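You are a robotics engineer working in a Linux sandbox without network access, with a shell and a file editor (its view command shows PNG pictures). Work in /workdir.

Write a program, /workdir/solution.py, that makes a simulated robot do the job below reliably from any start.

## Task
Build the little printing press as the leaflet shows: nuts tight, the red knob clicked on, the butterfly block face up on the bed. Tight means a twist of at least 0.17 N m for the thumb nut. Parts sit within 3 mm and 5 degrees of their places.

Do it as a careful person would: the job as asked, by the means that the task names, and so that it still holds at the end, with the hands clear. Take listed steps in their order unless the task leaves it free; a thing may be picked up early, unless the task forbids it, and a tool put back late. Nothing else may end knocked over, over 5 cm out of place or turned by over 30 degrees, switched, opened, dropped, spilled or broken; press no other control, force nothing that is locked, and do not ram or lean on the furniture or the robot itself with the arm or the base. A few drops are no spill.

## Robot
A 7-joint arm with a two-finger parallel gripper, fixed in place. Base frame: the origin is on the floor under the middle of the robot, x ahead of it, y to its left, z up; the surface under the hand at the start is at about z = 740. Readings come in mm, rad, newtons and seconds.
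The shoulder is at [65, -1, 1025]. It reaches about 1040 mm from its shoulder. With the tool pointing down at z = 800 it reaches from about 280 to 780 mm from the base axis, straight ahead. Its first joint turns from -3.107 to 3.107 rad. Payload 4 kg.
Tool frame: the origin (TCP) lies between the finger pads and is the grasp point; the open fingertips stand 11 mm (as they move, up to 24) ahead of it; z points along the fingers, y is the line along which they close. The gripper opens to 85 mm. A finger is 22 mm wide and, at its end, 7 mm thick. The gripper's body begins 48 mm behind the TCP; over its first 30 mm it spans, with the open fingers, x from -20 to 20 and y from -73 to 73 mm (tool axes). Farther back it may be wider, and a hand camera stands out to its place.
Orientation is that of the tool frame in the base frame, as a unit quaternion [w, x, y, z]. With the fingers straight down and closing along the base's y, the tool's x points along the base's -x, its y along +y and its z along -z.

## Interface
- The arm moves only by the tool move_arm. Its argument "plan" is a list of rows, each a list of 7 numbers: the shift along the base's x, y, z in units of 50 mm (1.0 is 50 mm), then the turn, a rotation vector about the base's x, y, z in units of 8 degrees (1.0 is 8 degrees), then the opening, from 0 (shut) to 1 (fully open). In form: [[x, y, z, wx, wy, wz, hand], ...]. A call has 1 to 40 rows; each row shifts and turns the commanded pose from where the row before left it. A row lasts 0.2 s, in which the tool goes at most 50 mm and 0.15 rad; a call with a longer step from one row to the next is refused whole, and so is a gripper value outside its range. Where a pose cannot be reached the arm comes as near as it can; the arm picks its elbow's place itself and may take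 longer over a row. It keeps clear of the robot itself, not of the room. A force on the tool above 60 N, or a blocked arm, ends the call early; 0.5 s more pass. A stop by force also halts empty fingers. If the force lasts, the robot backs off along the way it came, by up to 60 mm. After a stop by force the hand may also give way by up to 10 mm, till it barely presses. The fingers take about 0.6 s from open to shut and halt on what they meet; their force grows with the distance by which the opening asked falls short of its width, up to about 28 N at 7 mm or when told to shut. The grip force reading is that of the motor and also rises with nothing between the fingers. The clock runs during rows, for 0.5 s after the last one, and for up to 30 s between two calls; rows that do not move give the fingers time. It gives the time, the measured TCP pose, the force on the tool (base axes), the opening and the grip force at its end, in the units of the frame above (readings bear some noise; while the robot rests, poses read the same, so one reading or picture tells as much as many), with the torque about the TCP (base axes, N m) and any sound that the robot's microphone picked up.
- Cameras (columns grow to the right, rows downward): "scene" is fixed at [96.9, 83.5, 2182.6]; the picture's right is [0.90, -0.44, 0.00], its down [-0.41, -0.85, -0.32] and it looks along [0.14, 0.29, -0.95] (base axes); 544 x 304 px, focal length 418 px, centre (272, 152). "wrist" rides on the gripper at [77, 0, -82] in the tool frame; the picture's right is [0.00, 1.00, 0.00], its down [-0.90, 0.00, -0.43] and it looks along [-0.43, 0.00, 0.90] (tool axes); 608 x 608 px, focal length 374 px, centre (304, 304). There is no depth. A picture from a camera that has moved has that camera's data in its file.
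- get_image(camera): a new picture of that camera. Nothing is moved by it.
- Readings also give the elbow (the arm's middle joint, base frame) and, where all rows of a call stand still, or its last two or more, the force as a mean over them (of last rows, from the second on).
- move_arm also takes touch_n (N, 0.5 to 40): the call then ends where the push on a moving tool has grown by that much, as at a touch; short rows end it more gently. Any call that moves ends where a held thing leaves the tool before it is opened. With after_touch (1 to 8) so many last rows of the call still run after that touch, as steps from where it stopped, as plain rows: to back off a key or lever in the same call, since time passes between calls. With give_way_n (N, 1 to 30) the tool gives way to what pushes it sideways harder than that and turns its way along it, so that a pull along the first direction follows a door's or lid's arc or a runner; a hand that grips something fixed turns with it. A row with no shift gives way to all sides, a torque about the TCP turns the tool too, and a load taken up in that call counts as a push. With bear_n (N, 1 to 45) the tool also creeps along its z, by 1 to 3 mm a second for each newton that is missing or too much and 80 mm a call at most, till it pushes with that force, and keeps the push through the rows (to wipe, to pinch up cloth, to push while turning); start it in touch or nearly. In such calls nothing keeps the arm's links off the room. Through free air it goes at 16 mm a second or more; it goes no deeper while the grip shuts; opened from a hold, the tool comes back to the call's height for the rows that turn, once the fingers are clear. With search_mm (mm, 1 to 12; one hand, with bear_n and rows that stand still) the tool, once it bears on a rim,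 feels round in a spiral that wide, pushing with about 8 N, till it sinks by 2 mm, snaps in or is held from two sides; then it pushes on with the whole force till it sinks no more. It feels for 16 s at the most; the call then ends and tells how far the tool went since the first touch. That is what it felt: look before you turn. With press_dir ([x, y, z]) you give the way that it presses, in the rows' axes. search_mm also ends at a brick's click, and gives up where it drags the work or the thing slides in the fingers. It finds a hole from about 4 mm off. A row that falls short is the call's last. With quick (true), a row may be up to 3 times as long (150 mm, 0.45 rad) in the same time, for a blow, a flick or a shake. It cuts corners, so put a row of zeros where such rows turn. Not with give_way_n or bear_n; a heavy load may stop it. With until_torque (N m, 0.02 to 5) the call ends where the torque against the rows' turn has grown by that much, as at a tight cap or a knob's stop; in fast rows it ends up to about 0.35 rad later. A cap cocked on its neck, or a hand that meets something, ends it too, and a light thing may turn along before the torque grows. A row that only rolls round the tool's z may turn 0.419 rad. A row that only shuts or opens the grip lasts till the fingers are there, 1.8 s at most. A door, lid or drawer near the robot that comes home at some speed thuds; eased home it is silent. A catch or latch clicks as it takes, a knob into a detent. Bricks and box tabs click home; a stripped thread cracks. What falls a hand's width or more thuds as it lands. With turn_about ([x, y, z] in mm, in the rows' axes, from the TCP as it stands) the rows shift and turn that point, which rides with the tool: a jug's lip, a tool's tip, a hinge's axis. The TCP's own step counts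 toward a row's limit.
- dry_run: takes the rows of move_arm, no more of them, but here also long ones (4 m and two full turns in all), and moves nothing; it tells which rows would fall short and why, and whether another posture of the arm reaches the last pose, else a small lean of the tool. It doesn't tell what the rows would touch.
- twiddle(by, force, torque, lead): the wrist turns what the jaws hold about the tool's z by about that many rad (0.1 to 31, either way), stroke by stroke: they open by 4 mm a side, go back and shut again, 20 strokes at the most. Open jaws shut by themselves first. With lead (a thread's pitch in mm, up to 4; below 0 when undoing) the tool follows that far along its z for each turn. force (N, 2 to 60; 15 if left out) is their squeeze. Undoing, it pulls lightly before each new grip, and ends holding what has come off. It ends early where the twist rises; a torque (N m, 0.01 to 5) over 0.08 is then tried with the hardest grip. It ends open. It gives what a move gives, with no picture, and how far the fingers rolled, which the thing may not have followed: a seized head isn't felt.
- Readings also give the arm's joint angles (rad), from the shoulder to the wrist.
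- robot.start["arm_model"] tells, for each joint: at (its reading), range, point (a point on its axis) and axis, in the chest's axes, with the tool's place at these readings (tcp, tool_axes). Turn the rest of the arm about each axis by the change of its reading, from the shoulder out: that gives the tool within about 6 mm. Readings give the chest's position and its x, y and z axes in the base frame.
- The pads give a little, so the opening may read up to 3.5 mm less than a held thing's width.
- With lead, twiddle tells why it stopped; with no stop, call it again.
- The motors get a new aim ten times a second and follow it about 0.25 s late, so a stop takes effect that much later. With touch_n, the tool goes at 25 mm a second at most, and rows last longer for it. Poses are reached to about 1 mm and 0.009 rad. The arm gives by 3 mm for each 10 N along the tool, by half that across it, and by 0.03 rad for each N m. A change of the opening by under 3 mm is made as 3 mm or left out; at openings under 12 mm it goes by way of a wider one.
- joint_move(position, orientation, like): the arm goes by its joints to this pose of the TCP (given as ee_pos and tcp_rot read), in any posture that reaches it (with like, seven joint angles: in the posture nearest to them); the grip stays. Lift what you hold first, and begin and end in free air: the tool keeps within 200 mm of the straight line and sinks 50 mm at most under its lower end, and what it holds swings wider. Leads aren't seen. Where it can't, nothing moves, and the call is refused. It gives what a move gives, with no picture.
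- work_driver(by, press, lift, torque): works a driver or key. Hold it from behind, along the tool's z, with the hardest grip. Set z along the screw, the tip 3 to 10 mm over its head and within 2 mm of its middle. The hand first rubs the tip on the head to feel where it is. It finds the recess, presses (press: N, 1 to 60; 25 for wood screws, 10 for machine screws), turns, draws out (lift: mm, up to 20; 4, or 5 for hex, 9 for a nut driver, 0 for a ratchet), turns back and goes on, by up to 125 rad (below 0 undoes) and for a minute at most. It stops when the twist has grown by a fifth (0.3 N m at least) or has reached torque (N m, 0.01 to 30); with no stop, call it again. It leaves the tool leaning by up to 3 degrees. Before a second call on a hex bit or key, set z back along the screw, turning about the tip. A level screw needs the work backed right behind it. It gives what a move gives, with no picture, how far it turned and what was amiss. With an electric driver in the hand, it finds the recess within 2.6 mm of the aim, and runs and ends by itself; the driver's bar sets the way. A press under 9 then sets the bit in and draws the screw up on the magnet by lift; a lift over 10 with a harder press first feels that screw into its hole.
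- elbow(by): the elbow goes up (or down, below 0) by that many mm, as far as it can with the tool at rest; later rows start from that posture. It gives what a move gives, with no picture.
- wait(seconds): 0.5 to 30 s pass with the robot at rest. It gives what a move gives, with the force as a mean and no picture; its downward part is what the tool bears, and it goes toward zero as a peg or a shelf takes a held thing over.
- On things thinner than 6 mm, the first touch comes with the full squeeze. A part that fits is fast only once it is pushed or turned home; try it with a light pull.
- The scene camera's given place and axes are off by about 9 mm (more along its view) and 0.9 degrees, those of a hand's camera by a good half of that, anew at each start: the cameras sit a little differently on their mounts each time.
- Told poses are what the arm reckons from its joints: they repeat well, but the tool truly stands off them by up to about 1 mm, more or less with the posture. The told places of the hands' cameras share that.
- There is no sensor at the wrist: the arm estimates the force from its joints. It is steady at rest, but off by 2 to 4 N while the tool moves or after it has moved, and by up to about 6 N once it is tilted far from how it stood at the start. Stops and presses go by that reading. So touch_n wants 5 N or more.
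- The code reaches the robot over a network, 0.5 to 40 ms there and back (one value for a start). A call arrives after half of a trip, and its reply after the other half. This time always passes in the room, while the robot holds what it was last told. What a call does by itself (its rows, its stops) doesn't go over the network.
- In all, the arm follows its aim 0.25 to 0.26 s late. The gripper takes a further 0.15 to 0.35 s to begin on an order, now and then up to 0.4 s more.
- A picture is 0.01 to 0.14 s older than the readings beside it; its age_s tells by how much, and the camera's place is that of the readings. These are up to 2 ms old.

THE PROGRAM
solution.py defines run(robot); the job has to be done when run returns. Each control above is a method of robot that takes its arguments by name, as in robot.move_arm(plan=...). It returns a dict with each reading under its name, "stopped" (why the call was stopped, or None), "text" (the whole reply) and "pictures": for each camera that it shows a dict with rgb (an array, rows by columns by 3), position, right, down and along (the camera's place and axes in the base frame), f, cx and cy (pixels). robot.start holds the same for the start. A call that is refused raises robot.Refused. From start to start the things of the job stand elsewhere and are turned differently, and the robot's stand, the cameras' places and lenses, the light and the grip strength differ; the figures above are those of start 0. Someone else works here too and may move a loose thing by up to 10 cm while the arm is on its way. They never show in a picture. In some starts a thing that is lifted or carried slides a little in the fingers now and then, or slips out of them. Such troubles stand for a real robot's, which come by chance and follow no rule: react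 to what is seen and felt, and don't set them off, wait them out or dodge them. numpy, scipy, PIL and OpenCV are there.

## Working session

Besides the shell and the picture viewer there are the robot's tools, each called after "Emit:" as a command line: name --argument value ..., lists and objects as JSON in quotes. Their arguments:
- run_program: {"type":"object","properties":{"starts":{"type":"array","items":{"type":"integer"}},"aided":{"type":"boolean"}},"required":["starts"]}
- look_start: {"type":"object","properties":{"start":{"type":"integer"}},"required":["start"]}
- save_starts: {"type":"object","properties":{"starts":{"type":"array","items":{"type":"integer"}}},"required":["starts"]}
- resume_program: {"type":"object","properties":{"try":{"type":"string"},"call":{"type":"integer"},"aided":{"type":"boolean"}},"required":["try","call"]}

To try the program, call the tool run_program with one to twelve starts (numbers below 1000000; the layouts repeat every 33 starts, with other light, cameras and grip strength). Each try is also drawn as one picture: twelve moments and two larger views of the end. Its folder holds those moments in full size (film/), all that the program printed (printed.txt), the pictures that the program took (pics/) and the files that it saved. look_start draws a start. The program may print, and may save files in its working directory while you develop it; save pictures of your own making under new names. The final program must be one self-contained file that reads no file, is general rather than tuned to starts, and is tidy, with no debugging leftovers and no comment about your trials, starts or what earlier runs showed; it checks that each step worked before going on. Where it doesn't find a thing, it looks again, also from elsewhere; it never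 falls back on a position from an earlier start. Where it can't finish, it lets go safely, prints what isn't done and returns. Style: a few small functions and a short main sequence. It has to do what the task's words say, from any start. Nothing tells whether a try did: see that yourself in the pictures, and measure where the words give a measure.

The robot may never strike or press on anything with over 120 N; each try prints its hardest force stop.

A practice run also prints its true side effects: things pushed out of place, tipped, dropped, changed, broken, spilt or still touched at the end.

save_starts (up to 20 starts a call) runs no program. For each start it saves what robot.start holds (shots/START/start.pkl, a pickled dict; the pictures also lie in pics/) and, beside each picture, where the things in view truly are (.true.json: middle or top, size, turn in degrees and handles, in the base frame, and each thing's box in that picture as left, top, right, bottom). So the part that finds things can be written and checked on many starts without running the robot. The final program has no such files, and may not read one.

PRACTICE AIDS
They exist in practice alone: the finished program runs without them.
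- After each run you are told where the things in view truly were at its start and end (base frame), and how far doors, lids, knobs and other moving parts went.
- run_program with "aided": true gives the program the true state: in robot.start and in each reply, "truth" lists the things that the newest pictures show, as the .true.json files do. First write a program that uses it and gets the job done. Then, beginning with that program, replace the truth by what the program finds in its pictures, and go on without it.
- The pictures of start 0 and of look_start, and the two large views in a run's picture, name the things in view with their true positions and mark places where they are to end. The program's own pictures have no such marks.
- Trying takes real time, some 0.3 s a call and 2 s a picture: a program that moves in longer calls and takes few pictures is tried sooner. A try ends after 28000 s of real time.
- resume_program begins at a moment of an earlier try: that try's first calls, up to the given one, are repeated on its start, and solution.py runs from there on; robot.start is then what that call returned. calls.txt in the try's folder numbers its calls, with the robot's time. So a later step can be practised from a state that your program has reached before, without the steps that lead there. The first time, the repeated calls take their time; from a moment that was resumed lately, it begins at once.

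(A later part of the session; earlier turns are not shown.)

```bash
cd /workdir && ls && cat build.sh && wc -l src/*.py dev/*.py
```

```text
build.sh
dev
pics
runs
shots
solution.py
src
start0
tab.py
tab2.py
#!/bin/bash
# build.sh [dev main file] [python assignments]  -> solution.py
cd /workdir
python - "$@" <<'PY'
import sys,glob
s="\n\n".join(open(f).read().strip("\n")+"\n" for f in sorted(glob.glob("src/*.py")))
if len(sys.argv)>1:
    s+=open("dev/hook.py").read()+"\nSTATE=None\nLAST=15\n"
    for a in sys.argv[2:]:
        if a.startswith("resume="):
            import pickle,base64
            folder,step=a[7:].split(":")
            st=[x for x in pickle.load(open(glob.glob(f"runs/{folder}*/log.pkl")[0],"rb"))["states"] if x["step"]==eval(step)][-1]
            print("resume at call",st["n"]); s+=f"STATE={base64.b64encode(pickle.dumps(st))!r}\n"
        else: s+=a+"\n"
    s+=open(sys.argv[1]).read()
open("solution.py","w").write(s)
PY
   154 src/10_geometry.py
   123 src/20_parts.py
   130 src/30_arm.py
   133 src/40_fit.py
   145 src/45_detect.py
   135 src/50_cell.py
   133 src/60_plan.py
   254 src/70_skills.py
    33 dev/ba.py
    11 dev/calls.py
    23 dev/data.py
    44 dev/det.py
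    12 dev/exp.py
    50 dev/geo.py
    24 dev/geo2.py
    81 dev/hook.py
    30 dev/leaf.py
    27 dev/lib.py
    86 dev/m.py
    26 dev/m_full.py
    18 dev/m_survey.py
    42 dev/main_aided.py
    40 dev/models.py
     4 dev/mont.py
   107 dev/motion.py
    44 dev/rev.py
   110 dev/shape.py
    19 dev/t2.py
     5 dev/t3.py
    12 dev/t4.py
    15 dev/t5.py
     6 dev/t_base.py
    26 dev/t_det.py
    24 dev/t_fit.py
    34 dev/t_plan.py
     7 dev/truth.py
    16 dev/v1.py
    12 dev/v2.py
  2195 total
```

```bash
cd /workdir && cat src/10_geometry.py src/20_parts.py src/30_arm.py
```

```text
"""Builds the little printing press: finds each part with the hand camera, fits its model, and puts it in place."""
from contextlib import suppress
from functools import cached_property, lru_cache
from itertools import islice, product

import cv2
import numpy as np
from numpy.linalg import inv, norm
from scipy.spatial import ConvexHull
from scipy.spatial.transform import Rotation

# ---------------------------------------------------------------- geometry (mm, degrees, 4 x 4 poses)

X, Y, Z = np.eye(3)


def unit(v):
    return v / np.maximum(norm(v, axis=-1, keepdims=True), 1e-9)


def pose(at=(0, 0, 0), turn=(0, 0, 0)):
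    """A pose from a place and a rotation vector or a rotation matrix."""
    T = np.eye(4)
    T[:3, :3] = turn if np.ndim(turn) == 2 else cv2.Rodrigues(np.radians(np.array(turn, float)))[0]
    T[:3, 3] = at
    return T


def axes(at, y, z):
    return pose(at, np.array([np.cross(y, z), y, z]).T)


def apply(T, points):
    return np.asarray(points, float) @ T[:3, :3].T + T[:3, 3]


def rotvec(T):
    return Rotation.from_matrix(T[:3, :3]).as_rotvec(degrees=True)


def offset(A, B):
    """The shift and the turn that take pose A to pose B."""
    return np.r_[B[:3, 3] - A[:3, 3], rotvec(B @ inv(A))]


def apart(A, B):
    return norm(A[:3, 3] - B[:3, 3])


def nudge(T, step):
    return pose(T[:3, 3] + step[:3], pose(turn=step[3:])[:3, :3] @ T[:3, :3])


def heading(v):
    return np.degrees(np.arctan2(v[1], v[0]))


def angle(a, b):
    return np.degrees(np.arctan2(norm(np.cross(a, b)), a @ b))


def swing(a, b):
    """The shortest turn that takes direction a to direction b."""
    return unit(np.cross(a, b) + 1e-7 * np.cross(a, (1, 2, 0))) * angle(a, b)


def box(x, y, z):
    """Corners of a box; each side is a (from, to) pair or a centred length."""
    return np.array(list(product(*[s if np.ndim(s) else (-s / 2, s / 2) for s in (x, y, z)])), float)


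def ring(diameter, z, at=(0, 0), sides=32):
    a = np.arange(sides) * 2 * np.pi / sides
    return np.c_[at[0] + diameter / 2 * np.cos(a), at[1] + diameter / 2 * np.sin(a), np.full(sides, z)]


def rod(diameter, z0, z1, at=(0, 0), sides=32):
    return np.r_[ring(diameter, z0, at, sides), ring(diameter, z1, at, sides)]


def shaft(diameter, x0, x1):
    return rod(diameter, x0, x1)[:, ::-1]


class Shape:
    """A union of convex solids with closed lines drawn on them, and points along all its edges."""

    def __init__(self, solids, lines=(), spacing=2.0):
        self.solids, self.corners, self.planes = solids, np.concatenate(solids), []
        edges = [(a, b, n, n, 0) for line, n in lines for a, b in zip(line, np.roll(line, 1, 0))]
        for corners in solids:
            hull = ConvexHull(corners)
            self.planes.append(np.unique(hull.equations.round(5) + 0.0, axis=0))
            for i, (face, others) in enumerate(zip(hull.simplices, hull.neighbors)):
                for k, j in enumerate(others):
                    m, n = hull.equations[[i, j], :3]
                    if i < j and m @ n < 0.9999:
                        edges.append((corners[face[k - 1]], corners[face[k - 2]], m, n, 1))
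        rows = []
        for a, b, m, n, solid in edges:
            count = int(np.ceil(norm(b - a) / spacing))
            rows += [np.r_[a + (b - a) * (k + 0.5) / count, (b - a) / count, m, n, solid] for k in range(count)]
        points, steps, left, right, solid = np.split(np.array(rows), (3, 6, 9, 12), axis=1)
        drawn, corner = solid[:, 0] == 0, (left * right).sum(1) < 0.8
        filled = np.array([self.distance(points + 0.2 * unit(d)) < 0 for d in (left + right, left - right, right - left)])
        keep = drawn | ~filled.any(0) | (corner & (filled.sum(0) == 2) & ~filled[0])
        self.points, self.steps, self.left, self.right = points[keep], steps[keep], left[keep], right[keep]
        self.sharp = (drawn | corner)[keep]
        sparse = points[np.unique((points / 3).round(), axis=0, return_index=True)[1]]
        self.probes = np.r_[self.corners, sparse, [corners.mean(0) for corners in solids]]
        self.low, self.high = self.corners.min(0), self.corners.max(0)

    def distance(self, points):
        return np.min([(points @ p[:, :3].T + p[:, 3]).max(1) for p in self.planes], axis=0)

    def crossings(self, points, rays):
        """For each solid, after how many of their lengths the rays from the points enter it and leave it."""
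        for p in self.planes:
            slope = rays @ p[:, :3].T + 1e-9
            t = -(points @ p[:, :3].T + p[:, 3] + 0.15) / slope
            yield np.where(slope < 0, t, 0).max(1, initial=0), np.where(slope > 0, t, 1).min(1, initial=1)

    def hides(self, points, eye):
        return np.any([enter < leave for enter, leave in self.crossings(points, eye - points)], axis=0)

    def edges(self, eye):
        """Which edge points show from the eye."""
        a, b = (((eye - self.points) * n).sum(1) > 0 for n in (self.left, self.right))
        index = np.flatnonzero((a != b) | (self.sharp & a & b))
        return index[~self.hides(self.points[index], eye)]


def clearance(shape, T, obstacles, enough=12.0):
    """The least gap between a shape and some (shape, pose) obstacles, counted up to `enough`."""
    gap = enough
    for other, U in obstacles:
        for a, b, M in ((shape, other, inv(U) @ T), (other, shape, inv(T) @ U)):
            points = apply(M, a.probes)
            points = points[((points > b.low - gap) & (points < b.high + gap)).all(1)]
            if len(points):
                gap = min(gap, b.distance(points).min())
    return gap


def relief(points, obstacles, ceiling=900.0):
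    """The points, set down from the ceiling on whatever lies under them."""
    above = points.reshape(-1, 3) * (1, 1, 0) + Z * ceiling
    fall = np.ones(len(above))
    for shape, T in obstacles:
        corners = apply(T, shape.corners)
        near = ((above > corners.min(0)) & (above < corners.max(0)))[:, :2].all(1)
        for enter, leave in shape.crossings(apply(inv(T), above[near]), -ceiling * T[2, :3]):
            fall[near] = np.minimum(fall[near], np.where(enter < leave, enter, 1))
    return (above - ceiling * fall[:, None] * Z).reshape(points.shape)
# ---------------------------------------------------------------- the hand and the parts

SIDES = (-1, 1)
TABLE_TOP, BOARD_TOP = 740.0, 749.0
MOUNT = pose((77, 0, -81.8), Rotation.from_matrix([[0, -0.9028, -0.43], [1, 0, 0], [0, -0.43, 0.9028]]).as_matrix())


def fingertip(opening):
    """How far the fingertips stand ahead of the TCP."""
    return np.sqrt(57.15 ** 2 - (opening / 2 - 4.9) ** 2) - 32


@lru_cache(None)
def jaws(opening):
    """The fingers and the palm: what the camera sees of the hand."""
    t, h = fingertip(opening), opening / 2
    finger = [box(22, (h, h + 7.5), (t - 38, t)), box(16, (h + 7, h + 13), (t - 45, t - 7)),
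              box(28, (h, h + 13), (t - 52, t - 38)),
              np.r_[box(18, (h + 13, h + 31), (t - 58, t - 43)), box(18, (54, 70), (-96, -80))],
              np.r_[box(39, (h - 2, h + 12), (t - 56, t - 50)), box(39, (8, 18), (-86, -78))]]
    palm = np.r_[box(34, 30, (-49, -48)), box(34, 86, (-105, -75))]
    return Shape(finger + [solid * (1, -1, 1) for solid in finger] + [palm], spacing=50)


@lru_cache(None)
def hand(opening):
    return Shape(jaws(opening).solids + [rod(84, -320, -104, sides=8), box((-57, -30), 44, (-123, -83)),
                                         box((60, 105), 44, (-118, -78)), box((0, 80), 104, (-176, -147))], spacing=3)


def grasp(point, closing, approach, width, depth):
    """The tool's pose with the fingertips `depth` past the point."""
    return axes(point + approach * (depth - fingertip(width)), closing, approach)


def leaning(towards, degrees):
    return np.sin(np.radians(degrees)) * towards - np.cos(np.radians(degrees)) * Z


def holes(diameter, height, places):
    return [(ring(diameter, s * height / 2, at), s * Z) for s in SIDES for at in places]


class Kind:
    """A kind of part. Its own z is up, as it sits in the press.

    grip, grasps: the width and the grasps that put it in place; pinches: (point, closing axis, width) for moving it;
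    rests: directions that may point up; turns: axes of half turns that leave it as it was; axis: that of a round part;
    entry: the length of its way into its place; seat: how much of that may be left where it counts as in;
    tips: a lean from which it settles upright by itself.
    """

    def __init__(self, name, shape, colours, rests, grip=0, grasps=(), pinches=(), turns=(), axis=None,
                 entry=0, seat=4, tips=0):
        self.name, self.shape, self.colours, self.grip, self.axis = name, shape, colours, grip, axis
        self.entry, self.seat, self.tips = entry, seat, tips
        self.grasps = [g @ pose(turn=Z * a) for g in grasps for a in (0, 180)]
        self.pinches, self.rests = pinches, unit(np.array(rests, float))
        self.turns = [np.eye(4)] + [pose(turn=t * 180) for t in turns]
        self.size = norm(shape.high - shape.low)


# Ranges of log(red / green), log(green / blue) and log(brightness), each counted from the colour of the board.
TEAL, NAVY = ((-2, -0.22), (-0.32, 0.1), (-4, 1)), ((-2, -0.22), (-2, -0.33), (-4, 1))
BLUE, RED = ((-2, -0.25), (-0.6, -0.2), (-4, 1)), ((0.3, 3), (-0.5, 0.15), (-4, 1))
BRASS, WHITE = ((-0.2, 0.32), (0.25, 3), (-4, 1)), ((-0.2, -0.05), (-0.4, -0.13), (-0.2, 1))
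STEEL, BLACK = ((-0.2, -0.03), (-0.3, -0.06), (-1.3, -0.1)), ((-0.2, -0.03), (-0.3, -0.08), (-4, -0.45))

WING = [(0, 3), (4, 6.6), (10, 12), (16, 14.2), (19.2, 13.5), (19.9, 10.5), (16.6, 4.2), (11.6, 0), (10, -1.2),
        (12.4, -3), (13.2, -6.5), (11.7, -10.8), (7, -12.8), (3, -11.3), (0.8, -7)]
BUTTERFLY = np.array([(x, y, 5) for x, y in WING] + [(-x, y, 5) for x, y in WING[:0:-1]])
POSTS = [(44.5 * a, 25 * b) for a in SIDES for b in SIDES]
O, ROUND = np.zeros(3), [pose(turn=Z * a)[:3, 0] for a in range(0, 180, 15)]
PANELS = [(np.array([(x, y, 0), (x + 100.7, y, 0), (x + 100.7, y + 86, 0), (x, y + 86, 0)]), Z)
          for x, y in ((-201.4, 15), (-100.7, 101), (0, 15), (100.7, 101))]

TABLE = Shape([box(3000, 3000, (-100, -9))], spacing=500)
BOARD = Shape([box(780, 330, (-9, 0))], spacing=4)
CRADLES = Shape([box((x - w, x + w), (-106, -62), (0, 19)) for x, w in ((206, 30), (-260, 30), (343, 10))], spacing=4)
LEAFLET = Shape([box(420, (6, 303), (-12, 0))], PANELS, spacing=6)
BASE = Kind("base", Shape([box(159.5, 169.5, (0, 15.2))] + [rod(5.8, 15.2, 128, at, 16) for at in POSTS]
                          + [box(71.5, (59.8 * s, 68.2 * s), (15.2, 55.5)) for s in SIDES]
                          + [box((30.3 * a, 35.8 * a), (59.8 * s, 68.2 * s), (55.5, 60.5)) for a in SIDES for s in SIDES],
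                          spacing=2.5), [BLACK, STEEL], [Z], turns=[Z])
FRAME = Kind("side frame",
             Shape([box(23.6, 71.6, (-46.5, -41.5)), box(13.7, 15, (-41.5, -27.7))]
                   + [box(13.7, (7.5 * s, 35.8 * s), (-41.5, 46.5)) for s in SIDES], holes(7.4, 93, [(0, -25), (0, 25)])),
             [TEAL], [Z, (1, 0, -0.056), Y], 72, [grasp(Z * 46.5, Y, -Z, 72, 18)],
             [(Z * z, Y, 72) for z in (0, 25)] + [(Y * y + Z * z, X, 14) for y in (-22, 22) for z in (0, 25)]
             + [(Z * 36, X, 14)], [Z], entry=113)
DRIVE = Kind("drive roller", Shape([shaft(30, -35.5, 35.5), shaft(13.8, -54, -35.5), shaft(13.8, 35.5, 54),
                                    shaft(8.8, 54, 68.3)]),
             [STEEL], [Z], 30, [grasp(O, Y, -Z, 30, 4.5)], [(O, Y, 30)], axis=X, entry=82)
BED = Kind("bed", Shape([box(57.6, 179.6, 8)], spacing=3), [WHITE], [Z], 58,
           [grasp(Y * 47.2 * s, X, leaning(-Y * s, 8), 58, 0.8) for s in SIDES], [(O, X, 58)], [X, Y, Z], entry=5, seat=2)
ROLLER = Kind("top roller", Shape([shaft(29.6, -35.5, 35.5)] + [shaft(13.8, 35.5 * s, 54 * s) for s in SIDES]),
              [NAVY], [Z], 30, [grasp(O, Y, -Z, 30, 4.5)], [(O, Y, 30)], [Z], axis=X, entry=44)
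BEARING = Kind("bearing block",
               Shape([box(12.8, 13.9, (-11, -0.7)), box(15.3, 13.9, (-0.7, 11))]
                     + [box((7.65 * s, 10.4 * s), 21.7, (-0.7, 11)) for s in SIDES], spacing=1.2),
               [BRASS], [Z, -Z, X, Y, (0.93, 0, 0.36), (0, 0.93, 0.36)], 21, [grasp(Z * 11, X, -Z, 21, 9)],
               [(Z * 4, X, 21), (Z * 4, Y, 22)], [Z], entry=22, tips=12)
BAR = Kind("bridge bar", Shape([box(13.7, 71.8, 10)], holes(7.4, 10, [(0, -25), (0, 25)])),
           [RED], [Z, X, (0.37, 0, 0.93), (0, 0.18, 1)], 14, [grasp(O, X, -Z, 14, 3)],
           [(O, X, 14), (O, Y, 72), (O, Z, 10)], [X, Y, Z], entry=20, tips=30)
NUT = Kind("thumb nut", Shape([rod(23, -6.5, 6.5)], holes(6.4, 13, [(0, 0)]), 1.5),
           [BRASS], [Z, X, (0.55, 0, 0.84)], 23, [grasp(O, d, -Z, 23, 3.5) for d in ROUND],
           [(O, d, 23) for d in ROUND] + [(O, Z, 13)], [X], axis=Z, entry=10, seat=7.3, tips=30)
KNOB = Kind("knob", Shape([shaft(43, -8, 8), shaft(20, -13.2, -8)], [(ring(10.6, -13.2)[:, ::-1], -X)]),
            [RED], [Z, X, -X], 44, [grasp(O, Y, leaning(-X, a), 44, 6) for a in (25, 15, 35)],
            [(O, Y, 44), (Z * 13, X, 16)], axis=X, entry=14, seat=7)
BLOCK = Kind("butterfly block", Shape([box(45.7, 45.7, 10)], [(BUTTERFLY, Z)]),
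             [BLUE, BRASS], [Z, -Z], 46, [grasp(Y * -4, X, -Z, 46, 3), grasp(Y * -4, X, leaning(Y, 8), 46, 1.8)],
             [(O, X, 46), (O, Y, 46)])

# The leaflet's steps in their order: a kind and its place in the frame of the base.
STEPS = ([(FRAME, (44.5 * s, 0, 62.5)) for s in SIDES]
         + [(DRIVE, (0, 0, 41)), (BED, (0, 0, 60)), (ROLLER, (0, 0, 79))]
         + [(BEARING, (44.5 * s, 0, 97)) for s in SIDES] + [(BAR, (44.5 * s, 0, 114)) for s in SIDES]
         + [(NUT, (*POSTS[i], 125.5)) for i in (0, 3, 1, 2)]
         + [(KNOB, (68, 0, 41)), (BLOCK, (0, -55, 69))])


# ---------------------------------------------------------------- the arm

SHOULDER = np.array([60.0, 0.0, 1025.0])
UPPER_ARM, FOREARM, WRIST_TO_TCP = 420.8, 314.3, 309.5


class Trouble(Exception):
    pass


def bearing(point):
    return heading(point - SHOULDER)


def down(head, lean=0.0):
    """The tool pointing down with the camera's side towards `head`, the fingers leaning that way by `lean`."""
    return pose(turn=Z * head) @ pose(turn=X * 180) @ pose(turn=Y * lean)


def posture(T):
    """With the elbow up: the distance from shoulder to wrist, and the angles of the last three joints."""
    w = T[:3, 3] - WRIST_TO_TCP * T[:3, 2] - SHOULDER
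    d, side = norm(w), unit(np.cross(Z, w))
    bend = np.arccos(np.clip((UPPER_ARM ** 2 + d ** 2 - FOREARM ** 2) / (2 * UPPER_ARM * d), -1, 1))
    forearm = unit(w - UPPER_ARM / d * (np.cos(bend) * w + np.sin(bend) * np.cross(w, side)))
    hinge = unit(np.cross(forearm, T[:3, 2]))
    return d, angle(hinge, side), angle(forearm, T[:3, 2]), heading((-hinge @ T[:3, 1], hinge @ T[:3, 0]))


def reachable(T):
    span, twist, flex, roll = posture(T)
    return 275 < span < 723.5 and twist < 100 and 15 < flex < 110 and abs(roll) < 160


def polar(T):
    """Bearing, radius, height, tilt and roll: a straight line in these keeps the last joint off its stop."""
    local = pose(turn=-Z * bearing(T[:3, 3])) @ T
    tilt, roll = swing(-Z, local[:3, 2]), posture(T)[3]
    spin = heading((pose(turn=-tilt) @ local)[:3, 0])
    radius = norm((T[:3, 3] - SHOULDER)[:2])
    return np.r_[bearing(T[:3, 3]), radius, T[2, 3], tilt[:2], roll + (spin - roll + 180) % 360 - 180]


def arc(A, B):
    a, b = polar(A), polar(B)
    count = 1 + int(max(np.abs(b - a) / (4, 40, 40, 7, 7, 7)))
    return [pose((*SHOULDER[:2], 0), Z * c[0]) @ pose((c[1], 0, c[2]), (c[3], c[4], 0)) @ down(c[5])
            for c in np.linspace(a, b, count + 1)[1:]]


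class Arm:
    """T is the tool's measured pose, aim the commanded one, from which the rows count."""

    def __init__(self, robot):
        self.robot, self.opening, self.heard = robot, 85.0, ""
        self.read(robot.start)
        self.aim = self.T

    def read(self, reply):
        self.reply, self.heard = reply, self.heard + str(reply.get("heard") or "")
        self.T = pose(reply["ee_pos"], Rotation.from_quat(np.roll(reply["tcp_rot"], -1)).as_matrix())
        return reply

    def fail(self, why):
        self.aim = self.T
        raise Trouble(why)

    def send(self, steps, expected="as much as was asked", **options):
        """Runs the rows; tells whether the expected kind of stop ended them."""
        plan = [[*map(float, step / (50, 50, 50, 8, 8, 8)), float(self.opening) / 85] for step in steps]
        for i in range(0, len(plan), 40):
            reply = self.read(self.robot.move_arm(plan=plan[i:i + 40], **options))
            if "out of reach" in reply["text"] or reply["stopped"] and expected not in reply["stopped"]:
                self.fail(reply["stopped"] or "a pose is out of reach")
            if reply["stopped"]:
                return True
        return False

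    def follow(self, path, step=40.0, rest=0):
        """Moves through the poses in free air."""
        steps = []
        for B in path:
            d = offset(self.aim, B)
            count = 1 + int(max(norm(d[:3]) / step, norm(d[3:]) / 8.4))
            steps, self.aim = steps + [d / count] * count, B
        self.send(steps + [np.zeros(6)] * rest)
        lag = offset(self.aim, self.T)
        if norm(lag[:3]) > 6 or norm(lag[3:]) > 4:
            self.fail("the arm didn't get to its aim")
        self.aim = nudge(self.aim, lag / 4)

    def shift(self, by, step=10):
        self.follow([pose(by) @ self.aim], step)

    def push(self, by, force):
        """Moves straight on till the tool meets the force; tells whether it did."""
        count = 1 + int(norm(by) / 40)
        touched = self.send([np.r_[by / count, O]] * count, touch_n=force)
        self.aim = pose(unit(by) * (unit(by) @ offset(self.aim, self.T)[:3]) if touched else by) @ self.aim
        return touched

    def feel(self, way):
        """Bears that way on a rim and feels round for the hole."""
        self.send([np.zeros(6)] * 3, expected="", bear_n=9, search_mm=3, press_dir=way.tolist())
        self.aim = self.T

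    def grip(self, opening):
        self.opening = min(opening, 85)
        self.send([np.zeros(6)] * 3)
        return self.reply["opening"]

    def screw(self, torque):
        """Turns a nut on for a while and rolls the wrist back; gives the turn and whether the torque was reached."""
        reply = self.read(self.robot.twiddle(by=31, lead=1, torque=torque))
        self.aim, self.opening = self.T, reply["opening"]
        rolls = np.linspace(0, np.degrees(0.8 - reply["joint angles"][6]), 4)[1:]
        self.follow([self.aim @ pose(turn=-Z * roll) for roll in rolls], rest=1)
        return reply["fingers rolled"], "torque" in (reply["stopped"] or "")

    def wound(self):
        """Whether the arm has got into a posture in which a joint may run into its stop."""
        return abs(self.reply["joint angles"][2]) > 1.2 or abs(self.reply["joint angles"][4]) > 2.2

    def unwind(self, T):
        """Goes to a pose close by with the elbow up, where the arm finds a way to."""
        like = np.radians([bearing(T[:3, 3]), 20, 0, 85, 0, 80, posture(T)[3]])
        turn = np.roll(Rotation.from_matrix(T[:3, :3]).as_quat(), 1)
        with suppress(self.robot.Refused):
            self.read(self.robot.joint_move(position=T[:3, 3].tolist(), orientation=turn.tolist(), like=like.tolist()))
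        self.aim = self.T
```

```bash
cd /workdir && cat src/50_cell.py src/60_plan.py
```

```text
# ---------------------------------------------------------------- the work place

CRUISE = 897.0
CLOSE_IN = (14, 10, 8, 6, 4, 3, 2, 2, 1.5, 1, 1, 1)
ROUND_THE_BASE = ((260, -140, 0), (230, -90, -15), (300, -45, 20), (230, 0, -15), (300, 45, 20), (230, 90, -15), (260, 140, 0))


def viewpoint(target, distance, head, lean):
    """The tool's pose that shows the target in the part of the picture that the fingers leave free."""
    camera = down(head, lean) @ MOUNT
    return pose(target - apply(camera, distance * unit(np.array([0, -0.15, 1])))) @ down(head, lean)


class Cell:
    """The arm, its camera, and what is known of the things on the table."""

    def __init__(self, robot):
        self.robot, self.arm, self.skew = robot, Arm(robot), np.eye(4)
        self.board, self.wood, self.base = None, None, None
        self.ground, self.leaflet, self.things = [], [], []
        self.hold = None

    def bodies(self, but=None):
        return solids(thing for thing in [self.base, *self.things] if thing and thing is not but)

    def holds(self):
        return self.arm.reply["opening"] > self.hold.width - 6

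    def loose(self):
        return [thing for thing in self.things if thing.place is None]

    def room(self, tool, opening, but=None, enough=12.0):
        return clearance(hand(round(opening)), tool, self.ground + self.leaflet + self.bodies(but), enough)

    def set_board(self, T):
        self.board, self.ground = T, [(shape, T) for shape in (TABLE, BOARD, CRADLES)]

    def set_base(self, T):
        for thing in self.things:
            if thing.place is not None:
                thing.T = T @ inv(self.base.T) @ thing.T
        self.base.T = T

    def raised(self, T, level=CRUISE):
        """The pose lifted till the hand and what it holds pass over everything, and drawn in to stay within reach."""
        points = np.r_[hand(0).corners, hand(85).corners]
        if self.hold:
            points = np.r_[points, apply(self.hold.T, self.hold.kind.shape.corners)]
        T = pose(Z * max(0, level - apply(T, points)[:, 2].min())) @ T
        while posture(T)[0] > 723.5:
            T = pose(-3 * unit((T[:3, 3] - SHOULDER) * (1, 1, 0))) @ T
        return T

    def travel(self, goal, opening=0):
        """Up, over and slowly down; the fingers go to their opening on the way over."""
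        arm = self.arm
        if arm.wound():
            with suppress(Trouble):
                arm.follow([self.raised(arm.aim, CRUISE + 90)])
            arm.unwind(arm.aim)
        if apart(self.raised(arm.aim), arm.aim) > 3:
            arm.follow([self.raised(arm.aim)])
        arm.opening = opening
        over = self.raised(goal)
        arm.follow(arc(arm.aim, over), rest=2 * np.allclose(over, goal))
        if not np.allclose(over, goal):
            arm.follow([goal], step=13, rest=2)

    def snap(self):
        picture = self.robot.get_image(camera="wrist")["pictures"]["wrist"]
        return View(picture, self.skew, self.arm.reply["opening"])

    def look(self, target, distance, turn=0, lean=0):
        """A picture of the target, from as near the wished turn and lean as the arm gets."""
        choices = product(range(-90, 91, 15), range(-20, 51, 5), (0, 40, 80))
        for dt, dl, dd in sorted(choices, key=lambda d: abs(d[0]) + 2 * abs(d[1]) + d[2]):
            T = viewpoint(target, distance + dd, bearing(target) + turn + dt, lean + dl)
            if reachable(T) and self.room(T, 85, enough=20) >= 20:
                self.travel(T, 85)
                return self.snap()
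        raise Trouble("a place can't be looked at")

    def sweep(self, turn):
        """Pictures of the whole board and the table round it."""
        row = range(-360, 361, 180)
        places = [(x, -100, 0) for x in row] + [(x, 110, 0) for x in row[::-1]]
        return [self.look(apply(self.board, at), 330, turn, 10) for at in places]

    def area(self):
        """Points on whatever a loose part may lie on."""
        points = apply(self.board, grid(np.arange(-500, 500, 2), np.arange(-204, 280, 2), 0))
        return relief(points, self.ground + solids(thing for thing in [self.base, *self.things] if thing))

    def find_base(self, views):
        seen = [thing for spot in spots(BASE, BLACK, views, self.wood, self.area()[20:190, 90:-90])[:3]
                for thing in locate(BASE, spot, views, self.ground[:2], [])]
        if not seen:
            raise Trouble("the base wasn't found")
        return max(seen, key=lambda thing: thing.merit)

    def explore(self, turn):
        """Finds the board, the base and the leaflet, and how the camera sits on its mount."""
        pictures = self.robot.start["pictures"]
        self.set_board(guess_board([View(pictures["scene"]), View(pictures["wrist"], opening=85)]))
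        self.arm.unwind(pose(self.arm.T[:3, 3]) @ down(bearing(self.arm.T[:3, 3])))
        views = self.sweep(turn)
        self.set_board(find_board(self.board, views))
        self.wood, self.leaflet = board_colour(self.board, views), [(LEAFLET, find_leaflet(self.board, views))]
        self.base = self.find_base(views)
        views += [self.look(apply(self.base.T, Z * 60), *how) for how in ROUND_THE_BASE]
        level = resting(BASE, Z, heading(self.base.T[:3, 0]), self.base.T[:3, 3] * (1, 1, 0) + Z * BOARD_TOP)
        self.base.T, quality = fit(BASE.shape, level, views, (20, 20, 0.01, 0.01, 0.01, 10), CLOSE_IN, mount=True)
        note("calibration", round(quality, 2))
        if quality < 0.55:
            raise Trouble("the base wasn't seen well")
        self.skew = inv(views[0].told) @ views[0].T
        self.set_board(find_board(self.board, views[:10]))
        self.leaflet = [(LEAFLET, find_leaflet(self.board, views[:10]))]
        return views

    def take_stock(self, views):
        """Finds the parts that are not yet built in."""
        self.things = [thing for thing in self.things if thing.place is not None]
        wanted = [kind for kind, _ in STEPS[len(self.things):]]
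        self.things += find_parts(wanted, views, self.wood, self.area(), self.ground, self.leaflet, [self.base] + self.things)
        note("found", len(self.things))

    def survey(self, turn):
        views = self.sweep(turn)
        T, quality = fit(BASE.shape, self.base.T, views, LEVEL, covers=self.bodies(self.base))
        if quality < 0.5:
            self.things, old = [thing for thing in self.things if thing.place is not None], self.base.T
            T = max((self.find_base(views).T @ turn for turn in BASE.turns), key=lambda U: U[:3, 0] @ old[:3, 0])
        self.set_base(T)
        self.take_stock(views)
# ---------------------------------------------------------------- choosing grasps

FACES = np.r_[np.eye(3), -np.eye(3)]


def back(tool, distance):
    return tool @ pose(-Z * distance)


def opening_for(width):
    return min(width + 14, 85)


def within_reach(tool):
    return tool[2, 2] < -0.45 and reachable(tool) and reachable(back(tool, 45))


def leeway(cell, thing, tool, width):
    """How much room the hand has, up to 6 mm, to come in open and to shut there; below zero where it can't."""
    if not within_reach(tool) or cell.room(tool, width, thing, 1) < 0.8:
        return -1
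    others = cell.bodies(thing) + cell.leaflet + cell.ground[2:]
    return min(clearance(hand(opening_for(width)), back(tool, d), others, 7.5) for d in (0, 20, 45)) - 1.5


def way_in(kind, base):
    """The direction from which a part goes into its place."""
    return base[:3, 0] if kind is KNOB else Z


def ways_to_build(kind, grip, goal):
    """The poses in which the part fills its place and that the arm reaches with this grasp."""
    spins = [pose(turn=Z * a) for a in range(0, 360, 30)] if kind.axis is Z else kind.turns
    hover = pose(way_in(kind, goal) * (kind.entry + 20))
    targets = [goal @ spin for spin in spins if spin[2, 2] > 0]
    return [T for T in targets if within_reach(T @ grip) and reachable(hover @ T @ grip)]


def plan_build(cell, thing, T, goal):
    """The best grasp that takes the part from the pose T into its place, and the pose that it gets there."""
    kind, options = thing.kind, []
    for grip in kind.grasps if T[2, 2] > 0.995 else ():
        targets = ways_to_build(kind, grip, goal)
        room = leeway(cell, thing, T @ grip, kind.grip) if targets else -1
        if room > 0:
            target = min(targets, key=lambda U: abs(posture(U @ grip)[3]))
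            if cell.room(target @ grip, kind.grip + 6, thing, 1) > 0:
                cost = abs(posture(target @ grip)[3]) / 60 + abs(posture(T @ grip)[3]) / 100 - room
                options.append((cost, grip, target))
    return min(options, key=lambda option: option[0])[1:] if options else None


def free_spots(cell, thing):
    """The places on the board with most room round them, at an easy reach."""
    points = apply(cell.board, grid(np.arange(-400, 401, 5), np.arange(-175, 176, 5), 0))
    rise = relief(points, cell.ground + cell.bodies(thing))[..., 2] - BOARD_TOP
    gap, wide = (5 * cv2.distanceTransform(np.uint8(flat), cv2.DIST_L2, 5) for flat in (abs(rise) < 1, rise < 45))
    stretch = abs(norm((points - SHOULDER)[..., :2], axis=2) - 520)
    score = np.minimum(gap, wide - 30).clip(max=70) - stretch / 20 - np.maximum(stretch - 140, 0)
    score[gap < thing.kind.size / 3] = -999
    for _ in range(5):
        best = points.reshape(-1, 3)[score.argmax()]
        score[norm(points - best, axis=2) < 50] = -999
        yield best


def places(cell, thing, grip, width, rest):
    """Free places at which the hand can leave the part lying as in the pose `rest`."""
    for at, yaw in product(free_spots(cell, thing), sorted(range(-180, 180, 30), key=abs)):
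        T = pose(at, Z * (bearing(at) + yaw - heading((rest @ grip)[:3, 0]))) @ rest
        if (within_reach(T @ grip) and clearance(thing.kind.shape, T, cell.bodies(thing) + cell.ground[2:], 15) >= 15
                and leeway(cell, thing, T @ grip, width) > 4):
            yield T


def pinches(kind, T):
    """The grasps within reach for a part that lies in the pose T, each with its width and its drawbacks."""
    up = T[2, :3]
    for (point, closing, width), side, lean in product(kind.pinches, SIDES, range(-60, 61, 5)):
        approach = apply(pose(turn=closing * lean), unit(closing * (up @ closing) - up))
        if abs(up @ closing) < 0.45 and within_reach(T @ grasp(point, closing * side, approach, width, 0)):
            cost = abs(lean) / 10 + 10 * abs(up @ closing) + norm(point) / 10 + 3 * (width != kind.grip)
            for depth, aside in product((12, 8, 5, 3, 1, -1), (0, -3, 3, -6, 6)):
                grip = grasp(point, closing * side, approach, width, depth) @ pose(X * aside)
                yield grip, width, cost + abs(aside) / 3 + 0.8 * max(6 - depth, 0)


def fits(kind, grip, width):
    """Whether only the pads touch the part in this grasp."""
    return clearance(jaws(width + 5), back(grip, -5), [(kind.shape, np.eye(4))], 2) > 1.5


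def grounded(kind, T, level):
    return pose(Z * (level - apply(T, kind.shape.corners)[:, 2].min())) @ T


def settled(kind, T):
    """The pose in which a part comes to lie that is let go on the board in the pose T."""
    up = max(FACES, key=lambda up: T[2, :3] @ up)
    return upright(kind, grounded(kind, nudge(T, np.r_[O, swing(T[:3, :3] @ up, Z)]), BOARD_TOP))


def ways_to_lay(kind, grip, width, least):
    """Poses more upright than `least` in which this grasp can leave the part on level ground, with their drawbacks."""
    for flat in (resting(kind, up, 0, O) for up in FACES if up[2] > least):
        closing, approach = (flat @ grip)[:3, 1:3].T
        tilt = np.clip(angle(approach, -Z) - 25, 0, kind.tips * (flat[2, 2] > 0.9))
        if abs(closing[2]) < 0.1 and angle(approach, -Z) - tilt < 63:
            rest = grounded(kind, pose(turn=unit(swing(approach, -Z)) * tilt) @ flat, 0)
            drop = max(1.2 - apply(rest @ grip, jaws(width).corners)[:, 2].min(), 0)
            if drop < 3.5:
                yield pose(Z * drop) @ rest, drop + angle(approach, -Z) / 20 - 100 * flat[2, 2]


def shifts(cell, thing, T, least):
    """Grasps that lift the part from the pose T, with poses to lay it down in that are more upright than `least`."""
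    kind, ground = thing.kind, relief(T[:3, 3] + lattice(15, 15, 15), cell.ground[:2])[:, 2].min()
    options = [(cost + more, grip, width, rest) for grip, width, cost in pinches(kind, T)
               if apply(T @ grip, jaws(width).corners)[:, 2].min() > ground + 1
               for rest, more in ways_to_lay(kind, grip, width, least)]
    for _, grip, width, rest in sorted(options, key=lambda option: option[0]):
        if fits(kind, grip, width) and leeway(cell, thing, T @ grip, width) > 0:
            yield grip, width, rest


def plan_shift(cell, thing, T, goal, least=-2):
    """A grasp, its width, and a free place to set the part down at, from where it can be righted or built in."""
    for grip, width, rest in islice(shifts(cell, thing, T, least), 6):
        for place in islice(places(cell, thing, grip, width, rest), 16):
            lying = settled(thing.kind, place)
            if plan_build(cell, thing, lying, goal) or plan_shift(cell, thing, lying, goal, lying[2, 2] + 0.5):
                return grip, width, place
    return None
```

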